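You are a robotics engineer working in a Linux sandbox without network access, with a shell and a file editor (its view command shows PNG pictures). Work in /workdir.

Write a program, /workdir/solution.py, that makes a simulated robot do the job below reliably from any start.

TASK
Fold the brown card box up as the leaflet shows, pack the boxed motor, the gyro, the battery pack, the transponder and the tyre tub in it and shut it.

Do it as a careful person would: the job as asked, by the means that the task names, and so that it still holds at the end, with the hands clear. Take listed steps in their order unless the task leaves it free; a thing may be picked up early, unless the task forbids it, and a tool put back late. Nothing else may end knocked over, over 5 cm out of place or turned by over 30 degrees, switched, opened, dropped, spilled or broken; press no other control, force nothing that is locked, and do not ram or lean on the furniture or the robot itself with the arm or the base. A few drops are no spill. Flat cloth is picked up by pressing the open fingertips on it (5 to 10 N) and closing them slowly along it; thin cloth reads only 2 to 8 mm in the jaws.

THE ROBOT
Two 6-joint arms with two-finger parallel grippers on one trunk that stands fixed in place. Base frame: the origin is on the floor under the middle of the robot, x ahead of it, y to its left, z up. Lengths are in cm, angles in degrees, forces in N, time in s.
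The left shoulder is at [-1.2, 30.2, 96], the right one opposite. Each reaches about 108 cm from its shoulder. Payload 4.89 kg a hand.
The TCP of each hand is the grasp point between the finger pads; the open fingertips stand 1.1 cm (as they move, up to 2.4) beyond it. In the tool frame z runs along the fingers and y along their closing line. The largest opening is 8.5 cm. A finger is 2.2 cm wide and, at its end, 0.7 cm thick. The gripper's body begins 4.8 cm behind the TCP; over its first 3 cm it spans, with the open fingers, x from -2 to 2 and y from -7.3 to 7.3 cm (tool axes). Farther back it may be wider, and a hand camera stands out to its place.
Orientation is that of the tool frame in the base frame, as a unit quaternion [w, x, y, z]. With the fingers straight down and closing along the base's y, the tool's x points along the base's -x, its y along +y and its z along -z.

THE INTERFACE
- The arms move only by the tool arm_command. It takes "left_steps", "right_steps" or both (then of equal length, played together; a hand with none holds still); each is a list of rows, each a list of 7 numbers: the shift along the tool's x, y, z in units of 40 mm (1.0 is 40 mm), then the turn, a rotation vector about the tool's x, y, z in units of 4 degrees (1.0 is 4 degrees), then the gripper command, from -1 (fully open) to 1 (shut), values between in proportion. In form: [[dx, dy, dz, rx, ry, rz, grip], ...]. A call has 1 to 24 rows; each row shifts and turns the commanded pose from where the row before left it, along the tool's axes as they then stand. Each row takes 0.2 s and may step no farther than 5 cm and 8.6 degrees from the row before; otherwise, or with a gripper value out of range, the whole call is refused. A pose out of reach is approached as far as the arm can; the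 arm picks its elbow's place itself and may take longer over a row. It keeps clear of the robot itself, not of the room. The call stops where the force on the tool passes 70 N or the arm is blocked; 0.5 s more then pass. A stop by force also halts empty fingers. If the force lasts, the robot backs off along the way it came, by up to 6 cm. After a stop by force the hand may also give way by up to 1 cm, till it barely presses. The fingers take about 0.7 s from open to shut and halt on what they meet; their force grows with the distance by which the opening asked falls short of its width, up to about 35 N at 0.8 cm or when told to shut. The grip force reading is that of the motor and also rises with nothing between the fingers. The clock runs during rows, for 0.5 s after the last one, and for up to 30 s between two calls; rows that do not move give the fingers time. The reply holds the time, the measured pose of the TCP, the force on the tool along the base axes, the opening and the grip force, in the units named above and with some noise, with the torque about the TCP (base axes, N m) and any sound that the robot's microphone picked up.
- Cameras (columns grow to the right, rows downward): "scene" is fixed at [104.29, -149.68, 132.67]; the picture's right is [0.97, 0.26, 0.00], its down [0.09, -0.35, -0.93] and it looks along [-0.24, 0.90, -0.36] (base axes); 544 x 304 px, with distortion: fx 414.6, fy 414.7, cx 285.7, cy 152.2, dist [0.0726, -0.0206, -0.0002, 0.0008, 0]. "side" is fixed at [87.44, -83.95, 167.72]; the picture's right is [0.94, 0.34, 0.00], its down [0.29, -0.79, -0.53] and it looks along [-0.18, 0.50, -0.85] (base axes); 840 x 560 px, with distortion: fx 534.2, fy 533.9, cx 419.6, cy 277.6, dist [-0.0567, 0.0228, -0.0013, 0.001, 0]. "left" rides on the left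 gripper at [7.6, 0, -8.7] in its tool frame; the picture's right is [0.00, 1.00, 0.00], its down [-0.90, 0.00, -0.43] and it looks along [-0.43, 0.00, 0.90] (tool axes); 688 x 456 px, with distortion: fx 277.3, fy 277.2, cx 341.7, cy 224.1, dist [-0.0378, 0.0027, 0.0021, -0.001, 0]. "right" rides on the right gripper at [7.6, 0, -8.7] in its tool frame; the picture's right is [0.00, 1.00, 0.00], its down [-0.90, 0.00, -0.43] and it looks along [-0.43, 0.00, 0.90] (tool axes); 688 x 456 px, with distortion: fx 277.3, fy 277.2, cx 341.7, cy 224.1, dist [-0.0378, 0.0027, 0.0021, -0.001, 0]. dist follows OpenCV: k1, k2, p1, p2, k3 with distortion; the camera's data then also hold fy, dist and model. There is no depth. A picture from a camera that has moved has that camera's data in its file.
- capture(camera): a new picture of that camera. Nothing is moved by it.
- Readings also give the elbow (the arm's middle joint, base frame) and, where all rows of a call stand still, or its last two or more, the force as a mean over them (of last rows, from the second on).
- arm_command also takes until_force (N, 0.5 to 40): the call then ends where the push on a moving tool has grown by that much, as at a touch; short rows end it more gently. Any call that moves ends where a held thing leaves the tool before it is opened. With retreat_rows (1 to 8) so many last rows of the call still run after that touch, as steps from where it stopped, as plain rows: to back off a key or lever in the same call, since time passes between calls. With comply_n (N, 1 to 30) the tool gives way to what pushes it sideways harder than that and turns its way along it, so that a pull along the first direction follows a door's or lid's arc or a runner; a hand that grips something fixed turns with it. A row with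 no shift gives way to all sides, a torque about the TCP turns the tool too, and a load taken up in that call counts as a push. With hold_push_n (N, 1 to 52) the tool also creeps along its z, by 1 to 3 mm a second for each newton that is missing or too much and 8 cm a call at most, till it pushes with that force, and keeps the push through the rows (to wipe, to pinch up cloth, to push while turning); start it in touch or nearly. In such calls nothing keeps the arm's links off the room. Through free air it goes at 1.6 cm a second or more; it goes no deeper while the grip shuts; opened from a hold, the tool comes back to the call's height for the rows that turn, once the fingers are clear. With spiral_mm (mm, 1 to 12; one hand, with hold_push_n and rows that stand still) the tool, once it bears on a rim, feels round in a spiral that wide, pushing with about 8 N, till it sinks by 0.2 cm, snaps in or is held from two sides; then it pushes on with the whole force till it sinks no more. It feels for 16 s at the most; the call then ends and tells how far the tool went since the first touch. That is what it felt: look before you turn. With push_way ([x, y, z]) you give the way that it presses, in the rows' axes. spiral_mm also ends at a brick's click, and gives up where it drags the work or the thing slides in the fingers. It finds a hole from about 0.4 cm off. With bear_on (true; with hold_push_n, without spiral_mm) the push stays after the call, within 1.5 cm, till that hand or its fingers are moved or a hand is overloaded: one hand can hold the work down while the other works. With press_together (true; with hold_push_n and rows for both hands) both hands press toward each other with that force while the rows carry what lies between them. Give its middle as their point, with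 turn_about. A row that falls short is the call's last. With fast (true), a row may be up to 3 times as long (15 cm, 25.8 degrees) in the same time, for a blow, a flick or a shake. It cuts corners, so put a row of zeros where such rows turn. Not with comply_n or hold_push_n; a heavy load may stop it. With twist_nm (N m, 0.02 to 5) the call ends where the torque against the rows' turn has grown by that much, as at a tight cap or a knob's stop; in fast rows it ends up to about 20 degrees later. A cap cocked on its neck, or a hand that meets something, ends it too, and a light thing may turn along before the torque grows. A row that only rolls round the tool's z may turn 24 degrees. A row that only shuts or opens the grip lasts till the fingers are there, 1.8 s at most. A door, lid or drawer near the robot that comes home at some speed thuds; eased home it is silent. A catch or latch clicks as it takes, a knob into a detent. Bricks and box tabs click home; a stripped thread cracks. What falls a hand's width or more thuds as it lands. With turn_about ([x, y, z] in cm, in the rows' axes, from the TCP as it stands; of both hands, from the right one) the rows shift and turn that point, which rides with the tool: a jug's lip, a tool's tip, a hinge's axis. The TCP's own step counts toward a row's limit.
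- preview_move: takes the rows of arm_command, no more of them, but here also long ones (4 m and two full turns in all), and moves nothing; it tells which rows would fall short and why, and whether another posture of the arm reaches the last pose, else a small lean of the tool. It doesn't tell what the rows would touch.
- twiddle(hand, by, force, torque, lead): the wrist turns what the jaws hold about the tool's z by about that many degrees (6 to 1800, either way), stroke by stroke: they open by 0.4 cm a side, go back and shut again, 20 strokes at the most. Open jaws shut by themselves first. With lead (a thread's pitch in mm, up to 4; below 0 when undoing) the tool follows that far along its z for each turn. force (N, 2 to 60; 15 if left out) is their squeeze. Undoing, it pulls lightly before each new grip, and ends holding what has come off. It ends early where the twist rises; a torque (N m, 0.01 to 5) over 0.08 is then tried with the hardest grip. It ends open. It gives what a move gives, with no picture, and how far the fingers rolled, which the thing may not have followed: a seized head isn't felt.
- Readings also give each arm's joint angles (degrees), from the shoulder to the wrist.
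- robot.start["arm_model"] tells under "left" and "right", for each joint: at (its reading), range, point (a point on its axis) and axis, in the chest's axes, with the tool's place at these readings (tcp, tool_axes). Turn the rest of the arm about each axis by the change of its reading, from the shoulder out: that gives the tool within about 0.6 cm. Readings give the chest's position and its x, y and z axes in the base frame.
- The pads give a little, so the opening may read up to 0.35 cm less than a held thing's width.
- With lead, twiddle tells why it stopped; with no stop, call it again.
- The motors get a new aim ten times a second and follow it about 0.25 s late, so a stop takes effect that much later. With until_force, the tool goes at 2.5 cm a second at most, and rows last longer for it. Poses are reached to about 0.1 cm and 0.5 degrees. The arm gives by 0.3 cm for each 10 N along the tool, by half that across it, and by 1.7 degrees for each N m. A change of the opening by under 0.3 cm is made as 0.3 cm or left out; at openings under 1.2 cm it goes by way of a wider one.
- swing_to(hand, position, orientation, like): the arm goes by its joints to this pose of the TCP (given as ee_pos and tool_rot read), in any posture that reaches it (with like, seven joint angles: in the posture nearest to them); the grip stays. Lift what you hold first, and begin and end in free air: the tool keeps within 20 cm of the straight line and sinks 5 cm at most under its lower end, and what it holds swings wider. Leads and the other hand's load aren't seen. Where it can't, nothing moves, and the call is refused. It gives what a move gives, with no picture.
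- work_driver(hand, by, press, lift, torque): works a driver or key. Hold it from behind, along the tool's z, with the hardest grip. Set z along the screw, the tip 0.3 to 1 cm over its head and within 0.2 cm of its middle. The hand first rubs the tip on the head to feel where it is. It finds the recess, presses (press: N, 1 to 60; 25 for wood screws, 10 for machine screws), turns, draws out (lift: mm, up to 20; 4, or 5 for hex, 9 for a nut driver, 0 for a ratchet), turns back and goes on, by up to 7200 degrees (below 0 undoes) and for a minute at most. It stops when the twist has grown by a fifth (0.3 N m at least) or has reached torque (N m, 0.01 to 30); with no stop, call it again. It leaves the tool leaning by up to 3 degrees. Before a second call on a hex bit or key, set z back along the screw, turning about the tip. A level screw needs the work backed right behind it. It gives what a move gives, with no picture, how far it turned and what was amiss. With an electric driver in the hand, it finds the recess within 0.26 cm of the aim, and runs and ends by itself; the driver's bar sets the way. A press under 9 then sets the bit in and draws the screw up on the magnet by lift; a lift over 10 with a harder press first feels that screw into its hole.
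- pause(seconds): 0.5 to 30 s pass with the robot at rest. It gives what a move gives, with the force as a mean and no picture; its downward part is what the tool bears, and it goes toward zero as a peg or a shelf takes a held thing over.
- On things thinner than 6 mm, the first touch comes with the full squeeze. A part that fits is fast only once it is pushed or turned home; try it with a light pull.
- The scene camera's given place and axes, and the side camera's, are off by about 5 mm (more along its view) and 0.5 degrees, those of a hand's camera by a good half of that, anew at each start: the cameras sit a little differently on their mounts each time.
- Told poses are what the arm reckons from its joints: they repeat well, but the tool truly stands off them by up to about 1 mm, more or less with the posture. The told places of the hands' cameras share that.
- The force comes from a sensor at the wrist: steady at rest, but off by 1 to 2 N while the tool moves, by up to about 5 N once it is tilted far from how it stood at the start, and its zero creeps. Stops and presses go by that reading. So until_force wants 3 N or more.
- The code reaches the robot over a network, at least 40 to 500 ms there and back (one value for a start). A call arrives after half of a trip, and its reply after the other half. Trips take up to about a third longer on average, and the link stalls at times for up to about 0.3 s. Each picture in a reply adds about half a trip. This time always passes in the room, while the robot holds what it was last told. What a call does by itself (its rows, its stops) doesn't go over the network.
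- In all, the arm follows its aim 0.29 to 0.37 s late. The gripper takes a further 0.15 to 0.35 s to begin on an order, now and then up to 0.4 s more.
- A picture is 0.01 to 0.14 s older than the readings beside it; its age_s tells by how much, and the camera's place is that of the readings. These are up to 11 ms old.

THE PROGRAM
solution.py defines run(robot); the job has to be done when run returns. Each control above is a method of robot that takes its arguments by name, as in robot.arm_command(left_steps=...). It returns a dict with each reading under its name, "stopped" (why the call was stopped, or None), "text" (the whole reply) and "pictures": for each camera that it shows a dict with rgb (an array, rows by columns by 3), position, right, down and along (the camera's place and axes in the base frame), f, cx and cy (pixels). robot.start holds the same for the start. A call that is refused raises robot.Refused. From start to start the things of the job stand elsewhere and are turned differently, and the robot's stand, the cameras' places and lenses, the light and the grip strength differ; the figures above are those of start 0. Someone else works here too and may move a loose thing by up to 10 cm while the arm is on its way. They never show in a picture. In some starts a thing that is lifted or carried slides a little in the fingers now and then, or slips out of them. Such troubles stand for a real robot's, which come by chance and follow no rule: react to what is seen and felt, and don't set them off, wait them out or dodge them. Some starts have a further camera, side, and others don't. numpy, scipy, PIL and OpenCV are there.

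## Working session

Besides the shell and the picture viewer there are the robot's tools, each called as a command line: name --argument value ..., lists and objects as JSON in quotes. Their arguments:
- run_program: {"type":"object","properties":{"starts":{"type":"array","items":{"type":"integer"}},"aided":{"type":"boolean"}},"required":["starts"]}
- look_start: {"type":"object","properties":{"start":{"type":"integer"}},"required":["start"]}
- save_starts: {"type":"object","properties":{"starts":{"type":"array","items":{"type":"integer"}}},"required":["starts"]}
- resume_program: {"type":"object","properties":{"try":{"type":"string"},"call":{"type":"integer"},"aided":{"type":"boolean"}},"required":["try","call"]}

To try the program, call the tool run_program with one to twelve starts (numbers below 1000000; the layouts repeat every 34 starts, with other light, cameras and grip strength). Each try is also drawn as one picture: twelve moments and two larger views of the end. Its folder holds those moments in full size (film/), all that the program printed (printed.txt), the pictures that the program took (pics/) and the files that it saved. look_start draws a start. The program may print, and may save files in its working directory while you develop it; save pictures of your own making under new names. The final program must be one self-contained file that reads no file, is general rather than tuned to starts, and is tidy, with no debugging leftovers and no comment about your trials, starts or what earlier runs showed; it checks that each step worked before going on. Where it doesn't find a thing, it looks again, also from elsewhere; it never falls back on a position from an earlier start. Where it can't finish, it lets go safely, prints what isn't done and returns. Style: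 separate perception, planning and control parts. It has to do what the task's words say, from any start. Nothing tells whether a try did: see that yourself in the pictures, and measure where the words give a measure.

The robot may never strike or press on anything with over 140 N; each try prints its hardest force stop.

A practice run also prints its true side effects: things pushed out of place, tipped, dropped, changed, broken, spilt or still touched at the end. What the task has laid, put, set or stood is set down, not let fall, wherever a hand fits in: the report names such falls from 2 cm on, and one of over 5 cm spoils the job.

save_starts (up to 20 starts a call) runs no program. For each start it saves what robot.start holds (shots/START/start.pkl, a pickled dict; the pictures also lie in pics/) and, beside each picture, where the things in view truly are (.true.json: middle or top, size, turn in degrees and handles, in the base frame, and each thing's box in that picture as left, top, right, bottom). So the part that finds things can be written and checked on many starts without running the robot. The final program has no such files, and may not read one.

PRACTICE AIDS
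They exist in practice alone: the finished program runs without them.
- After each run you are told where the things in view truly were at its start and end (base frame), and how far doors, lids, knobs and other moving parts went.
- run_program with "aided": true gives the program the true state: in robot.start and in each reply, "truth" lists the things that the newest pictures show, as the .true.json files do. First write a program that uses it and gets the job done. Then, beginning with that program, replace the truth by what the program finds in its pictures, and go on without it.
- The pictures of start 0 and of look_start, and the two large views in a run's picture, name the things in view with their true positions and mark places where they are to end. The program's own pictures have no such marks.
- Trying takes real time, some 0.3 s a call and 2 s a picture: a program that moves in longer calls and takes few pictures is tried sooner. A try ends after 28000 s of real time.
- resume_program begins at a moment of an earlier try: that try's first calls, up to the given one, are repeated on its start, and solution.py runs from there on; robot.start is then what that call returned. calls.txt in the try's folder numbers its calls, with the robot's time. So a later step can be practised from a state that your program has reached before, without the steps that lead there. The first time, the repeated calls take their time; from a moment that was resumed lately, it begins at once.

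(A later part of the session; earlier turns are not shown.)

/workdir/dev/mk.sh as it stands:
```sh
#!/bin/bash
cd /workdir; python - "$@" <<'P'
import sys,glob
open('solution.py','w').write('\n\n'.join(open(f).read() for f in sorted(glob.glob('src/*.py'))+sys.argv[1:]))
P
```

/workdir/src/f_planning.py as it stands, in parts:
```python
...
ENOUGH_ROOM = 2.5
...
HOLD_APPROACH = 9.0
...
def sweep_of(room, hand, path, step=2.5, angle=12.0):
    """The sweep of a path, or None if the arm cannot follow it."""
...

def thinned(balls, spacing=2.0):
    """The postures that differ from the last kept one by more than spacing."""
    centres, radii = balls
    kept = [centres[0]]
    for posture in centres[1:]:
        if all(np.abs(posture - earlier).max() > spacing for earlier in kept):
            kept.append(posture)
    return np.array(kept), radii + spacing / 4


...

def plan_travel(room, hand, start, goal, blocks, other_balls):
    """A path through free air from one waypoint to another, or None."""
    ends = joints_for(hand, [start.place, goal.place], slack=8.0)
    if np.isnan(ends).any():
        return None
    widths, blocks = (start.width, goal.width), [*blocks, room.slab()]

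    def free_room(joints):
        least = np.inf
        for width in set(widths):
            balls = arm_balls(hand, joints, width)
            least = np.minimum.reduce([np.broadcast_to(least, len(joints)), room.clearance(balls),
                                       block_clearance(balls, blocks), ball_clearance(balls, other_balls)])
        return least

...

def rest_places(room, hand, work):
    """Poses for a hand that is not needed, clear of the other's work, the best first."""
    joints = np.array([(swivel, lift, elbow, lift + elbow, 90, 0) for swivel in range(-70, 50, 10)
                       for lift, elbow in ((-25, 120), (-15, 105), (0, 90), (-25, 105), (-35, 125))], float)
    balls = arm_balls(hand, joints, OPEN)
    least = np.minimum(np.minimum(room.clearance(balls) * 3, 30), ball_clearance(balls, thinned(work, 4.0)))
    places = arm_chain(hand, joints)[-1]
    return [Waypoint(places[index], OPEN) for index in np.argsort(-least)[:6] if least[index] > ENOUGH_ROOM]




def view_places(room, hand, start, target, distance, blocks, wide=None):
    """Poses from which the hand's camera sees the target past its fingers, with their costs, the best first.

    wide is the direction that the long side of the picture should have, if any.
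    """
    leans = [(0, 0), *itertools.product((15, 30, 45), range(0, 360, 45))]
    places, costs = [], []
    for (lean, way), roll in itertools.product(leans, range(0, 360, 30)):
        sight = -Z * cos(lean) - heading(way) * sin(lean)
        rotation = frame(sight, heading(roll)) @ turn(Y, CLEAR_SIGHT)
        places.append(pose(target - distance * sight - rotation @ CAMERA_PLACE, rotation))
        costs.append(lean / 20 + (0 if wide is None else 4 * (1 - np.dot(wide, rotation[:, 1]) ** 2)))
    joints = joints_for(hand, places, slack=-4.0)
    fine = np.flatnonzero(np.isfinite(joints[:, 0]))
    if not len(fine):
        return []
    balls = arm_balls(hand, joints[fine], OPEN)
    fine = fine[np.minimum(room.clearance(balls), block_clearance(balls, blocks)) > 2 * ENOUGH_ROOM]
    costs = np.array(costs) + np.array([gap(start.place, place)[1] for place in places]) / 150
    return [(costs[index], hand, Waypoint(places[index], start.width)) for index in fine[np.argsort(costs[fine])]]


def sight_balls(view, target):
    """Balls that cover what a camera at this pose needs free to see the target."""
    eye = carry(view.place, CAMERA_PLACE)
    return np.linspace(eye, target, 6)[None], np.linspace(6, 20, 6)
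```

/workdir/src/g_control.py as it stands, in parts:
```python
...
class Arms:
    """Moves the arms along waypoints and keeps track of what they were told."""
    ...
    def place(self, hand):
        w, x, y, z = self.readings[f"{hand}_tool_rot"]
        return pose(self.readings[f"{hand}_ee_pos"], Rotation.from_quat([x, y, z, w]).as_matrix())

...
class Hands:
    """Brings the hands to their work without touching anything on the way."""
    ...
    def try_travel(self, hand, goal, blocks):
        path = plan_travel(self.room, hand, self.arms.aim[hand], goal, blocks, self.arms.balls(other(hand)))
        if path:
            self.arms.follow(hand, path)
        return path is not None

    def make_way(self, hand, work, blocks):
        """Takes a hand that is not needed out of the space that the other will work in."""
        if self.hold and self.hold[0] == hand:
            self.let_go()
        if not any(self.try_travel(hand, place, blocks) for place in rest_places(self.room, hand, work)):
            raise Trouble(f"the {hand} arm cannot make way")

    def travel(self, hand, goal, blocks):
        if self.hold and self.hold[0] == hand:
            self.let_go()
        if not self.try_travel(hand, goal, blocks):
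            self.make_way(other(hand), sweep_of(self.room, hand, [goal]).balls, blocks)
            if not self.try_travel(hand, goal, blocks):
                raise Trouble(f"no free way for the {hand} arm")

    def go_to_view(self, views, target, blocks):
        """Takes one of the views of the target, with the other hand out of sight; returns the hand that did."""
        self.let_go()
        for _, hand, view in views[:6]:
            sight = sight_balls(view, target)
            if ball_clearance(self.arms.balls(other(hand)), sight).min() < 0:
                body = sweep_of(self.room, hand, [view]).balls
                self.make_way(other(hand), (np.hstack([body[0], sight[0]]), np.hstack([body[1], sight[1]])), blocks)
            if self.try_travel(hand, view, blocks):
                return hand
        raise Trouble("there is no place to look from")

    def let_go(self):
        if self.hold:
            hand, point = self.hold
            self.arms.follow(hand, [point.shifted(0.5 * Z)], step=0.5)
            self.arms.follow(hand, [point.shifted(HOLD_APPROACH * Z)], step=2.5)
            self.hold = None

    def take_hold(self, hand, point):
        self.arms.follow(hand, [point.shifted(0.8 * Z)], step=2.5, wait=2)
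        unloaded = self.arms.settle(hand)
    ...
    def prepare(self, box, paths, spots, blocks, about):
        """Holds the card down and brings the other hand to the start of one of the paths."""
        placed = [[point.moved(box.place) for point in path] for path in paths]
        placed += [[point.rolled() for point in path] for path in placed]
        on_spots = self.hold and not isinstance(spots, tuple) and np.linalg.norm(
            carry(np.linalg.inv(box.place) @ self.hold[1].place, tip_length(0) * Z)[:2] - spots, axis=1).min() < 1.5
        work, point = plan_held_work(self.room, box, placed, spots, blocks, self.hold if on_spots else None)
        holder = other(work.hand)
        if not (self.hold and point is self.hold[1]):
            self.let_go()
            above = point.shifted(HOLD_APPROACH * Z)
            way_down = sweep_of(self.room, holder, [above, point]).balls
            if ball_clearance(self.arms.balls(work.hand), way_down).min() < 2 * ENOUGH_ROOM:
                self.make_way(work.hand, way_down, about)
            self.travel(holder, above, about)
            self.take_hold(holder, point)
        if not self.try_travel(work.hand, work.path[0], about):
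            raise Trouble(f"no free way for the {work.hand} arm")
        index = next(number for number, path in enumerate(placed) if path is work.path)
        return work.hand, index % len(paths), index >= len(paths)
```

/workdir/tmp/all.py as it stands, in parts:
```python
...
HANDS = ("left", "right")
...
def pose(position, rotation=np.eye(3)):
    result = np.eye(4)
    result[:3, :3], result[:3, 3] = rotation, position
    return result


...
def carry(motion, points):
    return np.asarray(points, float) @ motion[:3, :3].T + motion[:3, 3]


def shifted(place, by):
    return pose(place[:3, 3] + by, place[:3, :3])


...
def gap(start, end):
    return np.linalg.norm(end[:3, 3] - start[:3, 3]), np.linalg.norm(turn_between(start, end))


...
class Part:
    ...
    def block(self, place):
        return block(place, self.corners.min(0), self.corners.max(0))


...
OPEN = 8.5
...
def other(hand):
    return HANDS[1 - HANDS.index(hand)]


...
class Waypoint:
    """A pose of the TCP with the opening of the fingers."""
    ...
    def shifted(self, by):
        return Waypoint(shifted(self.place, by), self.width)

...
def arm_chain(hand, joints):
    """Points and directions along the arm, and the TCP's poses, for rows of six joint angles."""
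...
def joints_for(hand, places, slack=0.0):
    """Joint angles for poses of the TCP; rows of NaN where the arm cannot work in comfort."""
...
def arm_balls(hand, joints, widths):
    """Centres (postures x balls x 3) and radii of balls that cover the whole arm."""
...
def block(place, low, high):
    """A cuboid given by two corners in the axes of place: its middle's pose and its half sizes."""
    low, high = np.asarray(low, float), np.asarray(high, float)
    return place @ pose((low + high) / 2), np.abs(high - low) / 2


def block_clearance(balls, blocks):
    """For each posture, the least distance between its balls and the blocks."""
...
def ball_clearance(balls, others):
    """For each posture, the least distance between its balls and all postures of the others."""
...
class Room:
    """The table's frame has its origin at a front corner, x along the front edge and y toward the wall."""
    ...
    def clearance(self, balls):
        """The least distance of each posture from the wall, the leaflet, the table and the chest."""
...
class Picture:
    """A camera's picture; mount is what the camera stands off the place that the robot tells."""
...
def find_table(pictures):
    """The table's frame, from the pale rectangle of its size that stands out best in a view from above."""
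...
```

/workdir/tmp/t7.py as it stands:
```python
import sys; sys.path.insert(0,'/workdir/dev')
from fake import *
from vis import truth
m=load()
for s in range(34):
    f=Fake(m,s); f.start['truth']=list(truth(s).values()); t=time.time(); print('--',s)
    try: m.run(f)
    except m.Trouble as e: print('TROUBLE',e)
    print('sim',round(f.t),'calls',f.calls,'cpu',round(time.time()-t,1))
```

```bash
cd /workdir; python - <<'E'
p='/workdir/src/f_planning.py'; s=open(p).read()
a=s.index('def rest_places'); b=s.index('def view_places')
s=s[:a]+'''def rest_places(room, hand, start, work):
    """Poses for a hand that is not needed, clear of the other's work, the best first."""
    joints = np.array([(swivel, lift, elbow, lift + elbow, 90, 0) for swivel in range(-70, 60, 10) for lift, elbow in (
        (-25, 120), (-15, 105), (0, 90), (-25, 105), (-35, 125), (-30, 95), (-15, 80), (-40, 110))], float)
    balls, places = arm_balls(hand, joints, OPEN), arm_chain(hand, joints)[-1]
    least = np.minimum(3 * room.clearance(balls), ball_clearance(balls, thinned(work, 4.0)))
    order = np.argsort(np.linalg.norm(places[:, :3, 3] - start.place[:3, 3], axis=1) / 8 - np.minimum(least, 15))
    return [Waypoint(places[index], start.width) for index in order if least[index] > ENOUGH_ROOM][:6]


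'''+s[b:]
s=s.replace("itertools.product((15, 30, 45), range(0, 360, 45))]\n    places, costs","itertools.product((15, 30, 45, 58), range(0, 360, 30))]\n    places, costs")
s=s.replace("np.linspace(6, 20, 6)","np.linspace(4, 14, 6)")
open(p,'w').write(s)
p='/workdir/src/g_control.py'; s=open(p).read()
a=s.index('    def make_way'); b=s.index('    def let_go')
s=s[:a]+'''    def make_way(self, hand, work, blocks):
        """Takes a hand that is not needed out of the space that the other will work in, if it can."""
        if self.hold and self.hold[0] == hand:
            self.let_go()
        return any(self.try_travel(hand, place, blocks) for place in rest_places(self.room, hand, self.arms.aim[hand], work))

    def reach(self, hand, path, blocks, keep_free=None):
        """Brings the hand to the start of a path, with the other arm out of the way; returns whether it could."""
        if self.hold and self.hold[0] == hand:
            self.let_go()
        work = sweep_of(self.room, hand, path).balls
        if keep_free:
            work = joined(work, keep_free)
        if ball_clearance(self.arms.balls(other(hand)), work).min() < ENOUGH_ROOM:
            if not self.make_way(other(hand), work, blocks):
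                return False
        if self.try_travel(hand, path[0], blocks):
            return True
        way = [self.arms.aim[hand], *(plan_travel(self.room, hand, self.arms.aim[hand], path[0], blocks) or [])]
        return (len(way) > 1 and self.make_way(other(hand), joined(work, balls_at(hand, way)), blocks)
                and self.try_travel(hand, path[0], blocks))

    def go_to_view(self, target, distance, blocks, hands=HANDS, wide=None, unlike=()):
        """Takes a camera to where it sees the target, from another side than the unlike views; returns its hand."""
        self.let_go()
        choices = []
        for hand in hands:
            bystander = self.arms.balls(other(hand))
            for cost, view in view_places(self.room, hand, self.arms.aim[hand], target, distance, blocks, wide, unlike)[:4]:
                choices.append((cost + (ball_clearance(bystander, sight_balls(view, target))[0] < ENOUGH_ROOM), hand, view))
        for _, hand, view in sorted(choices, key=lambda choice: choice[0]):
            if self.reach(hand, [view], blocks, sight_balls(view, target)):
                return hand
        return None

'''+s[b:]
s=s.replace('''            above = point.shifted(HOLD_APPROACH * Z)
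            way_down = sweep_of(self.room, holder, [above, point]).balls
            if ball_clearance(self.arms.balls(work.hand), way_down).min() < 2 * ENOUGH_ROOM:
                self.make_way(work.hand, way_down, about)
            self.travel(holder, above, about)
''','''            self.reach(holder, [point.shifted(HOLD_APPROACH * Z), point], about)
''')
open(p,'w').write(s)

p='/workdir/src/f_planning.py'; s=open(p).read()
s=s.replace("def view_places(room, hand, start, target, distance, blocks, wide=None):","def view_places(room, hand, start, target, distance, blocks, wide=None, unlike=()):")
s=s.replace("""    wide is the direction that the long side of the picture should have, if any.
""","""    wide is the direction that the long side of the picture should have, if any; unlike holds poses to keep away from.
""")
s=s.replace("""    costs = np.array(costs) + np.array([gap(start.place, place)[1] for place in places]) / 150
    return [(costs[index], hand, Waypoint(places[index], start.width)) for index in fine[np.argsort(costs[fine])]]
""","""    views = [(costs[index] + gap(start.place, places[index])[1] / 150
              + sum(max(0.0, 100 - gap(place, places[index])[1]) / 25 for place in unlike),
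              Waypoint(places[index], start.width)) for index in fine]
    return sorted(views, key=lambda view: view[0])
""")
s=s.replace('''def plan_travel(room, hand, start, goal, blocks, other_balls):''','''def plan_travel(room, hand, start, goal, blocks, other_balls=None):''')
s=s.replace('''            least = np.minimum.reduce([np.broadcast_to(least, len(joints)), room.clearance(balls),
                                       block_clearance(balls, blocks), ball_clearance(balls, other_balls)])
''','''            least = np.minimum(least, np.minimum(room.clearance(balls), block_clearance(balls, blocks)))
            if other_balls:
                least = np.minimum(least, ball_clearance(balls, other_balls))
''')
s=s.replace('''def thinned(''','''def balls_at(hand, points):
    return arm_balls(hand, joints_for(hand, [point.place for point in points], slack=8.0),
                     [point.width for point in points])


def joined(*groups):
    """Several groups of balls as one posture."""
    return (np.concatenate([centres.reshape(-1, 3) for centres, _ in groups])[None],
            np.concatenate([np.tile(radii, len(centres)) for centres, radii in groups]))


def thinned(''')
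open(p,'w').write(s)
E
cat > dev/e8.py <<'E'
def run(robot):
    arms=Arms(robot)
    P=[Picture(c,p) for c,p in robot.start['pictures'].items() if c!='side']
    table=find_table(P); room=Room(table,table@pose((50,32,0))); hands=Hands(arms,room)
    tr={t['name']:t for t in robot.start['truth']}
    low=[block(table,(0,0,0),(100,50,8))]
    def look(target,dist,wide=None):
        h=hands.go_to_view(target,dist,low,wide=wide); print(h)
        if h: arms.look(h)
    for x in(25,72): look(carry(table,(x,22,0)),52,table[:3,0])
    for n in('gyro','battery pack','boxed motor','transponder','tyre tub'):
        if n in tr: look(np.array(tr[n]['centre']),28)
E
dev/mk.sh dev/e8.py;python tmp/t7.py | tr '\n' ' ' | sed 's/-- /\n/g' | sed 's/right/R/g;s/left/L/g' | paste - -
```

```text
	0 L R R R R L L sim 25 calls 9 cpu 1.6 
1 L R R R R L L sim 22 calls 8 cpu 1.4 	2 L R R R R R R sim 44 calls 11 cpu 1.5 
3 L R R R R L L sim 23 calls 8 cpu 1.4 	4 L L L None L R R sim 24 calls 8 cpu 1.5 
5 L R R R R L L sim 23 calls 8 cpu 1.4 	6 L R R R R L L sim 27 calls 9 cpu 1.3 
7 L R R R R L L sim 26 calls 9 cpu 1.1 	8 L R R R R L R sim 28 calls 9 cpu 1.2 
9 L R R R R L L sim 26 calls 8 cpu 1.0 	10 L R R R R L L sim 24 calls 9 cpu 1.2 
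11 L L L L L R R sim 41 calls 11 cpu 1.3 	12 L R R R R L L sim 23 calls 8 cpu 1.1 
13 L R R R R L L sim 51 calls 12 cpu 1.1 	14 L R R R R L L sim 23 calls 8 cpu 1.1 
15 L R R R R L L sim 25 calls 9 cpu 1.2 	16 L R R R R L L sim 23 calls 8 cpu 1.2 
17 L R R R R L L sim 25 calls 9 cpu 1.0 	18 L R R R R L L sim 22 calls 8 cpu 1.2 
19 L R R R R L L sim 31 calls 10 cpu 1.1 	20 L R R R R L L sim 23 calls 8 cpu 1.1 
21 L R R R R L L sim 24 calls 9 cpu 1.1 	22 L R R R R L L sim 25 calls 9 cpu 1.0 
23 L R R R R L L sim 21 calls 7 cpu 1.1 	24 L R R R R L L sim 24 calls 8 cpu 1.2 
25 L R R R R L L sim 24 calls 9 cpu 1.1 	26 L L L None L L L sim 22 calls 7 cpu 1.2 
27 L R R R R L L sim 23 calls 8 cpu 1.0 	28 L L L L L R R sim 38 calls 10 cpu 1.1 
29 L R R R R L L sim 27 calls 9 cpu 1.1 	30 L R R R R L R sim 29 calls 9 cpu 1.4 
31 L R R R R R R sim 42 calls 11 cpu 1.1 	32 L R R R R L L sim 23 calls 8 cpu 1.4 
33 L R R R R L R sim 34 calls 10 cpu 1.7 	
```

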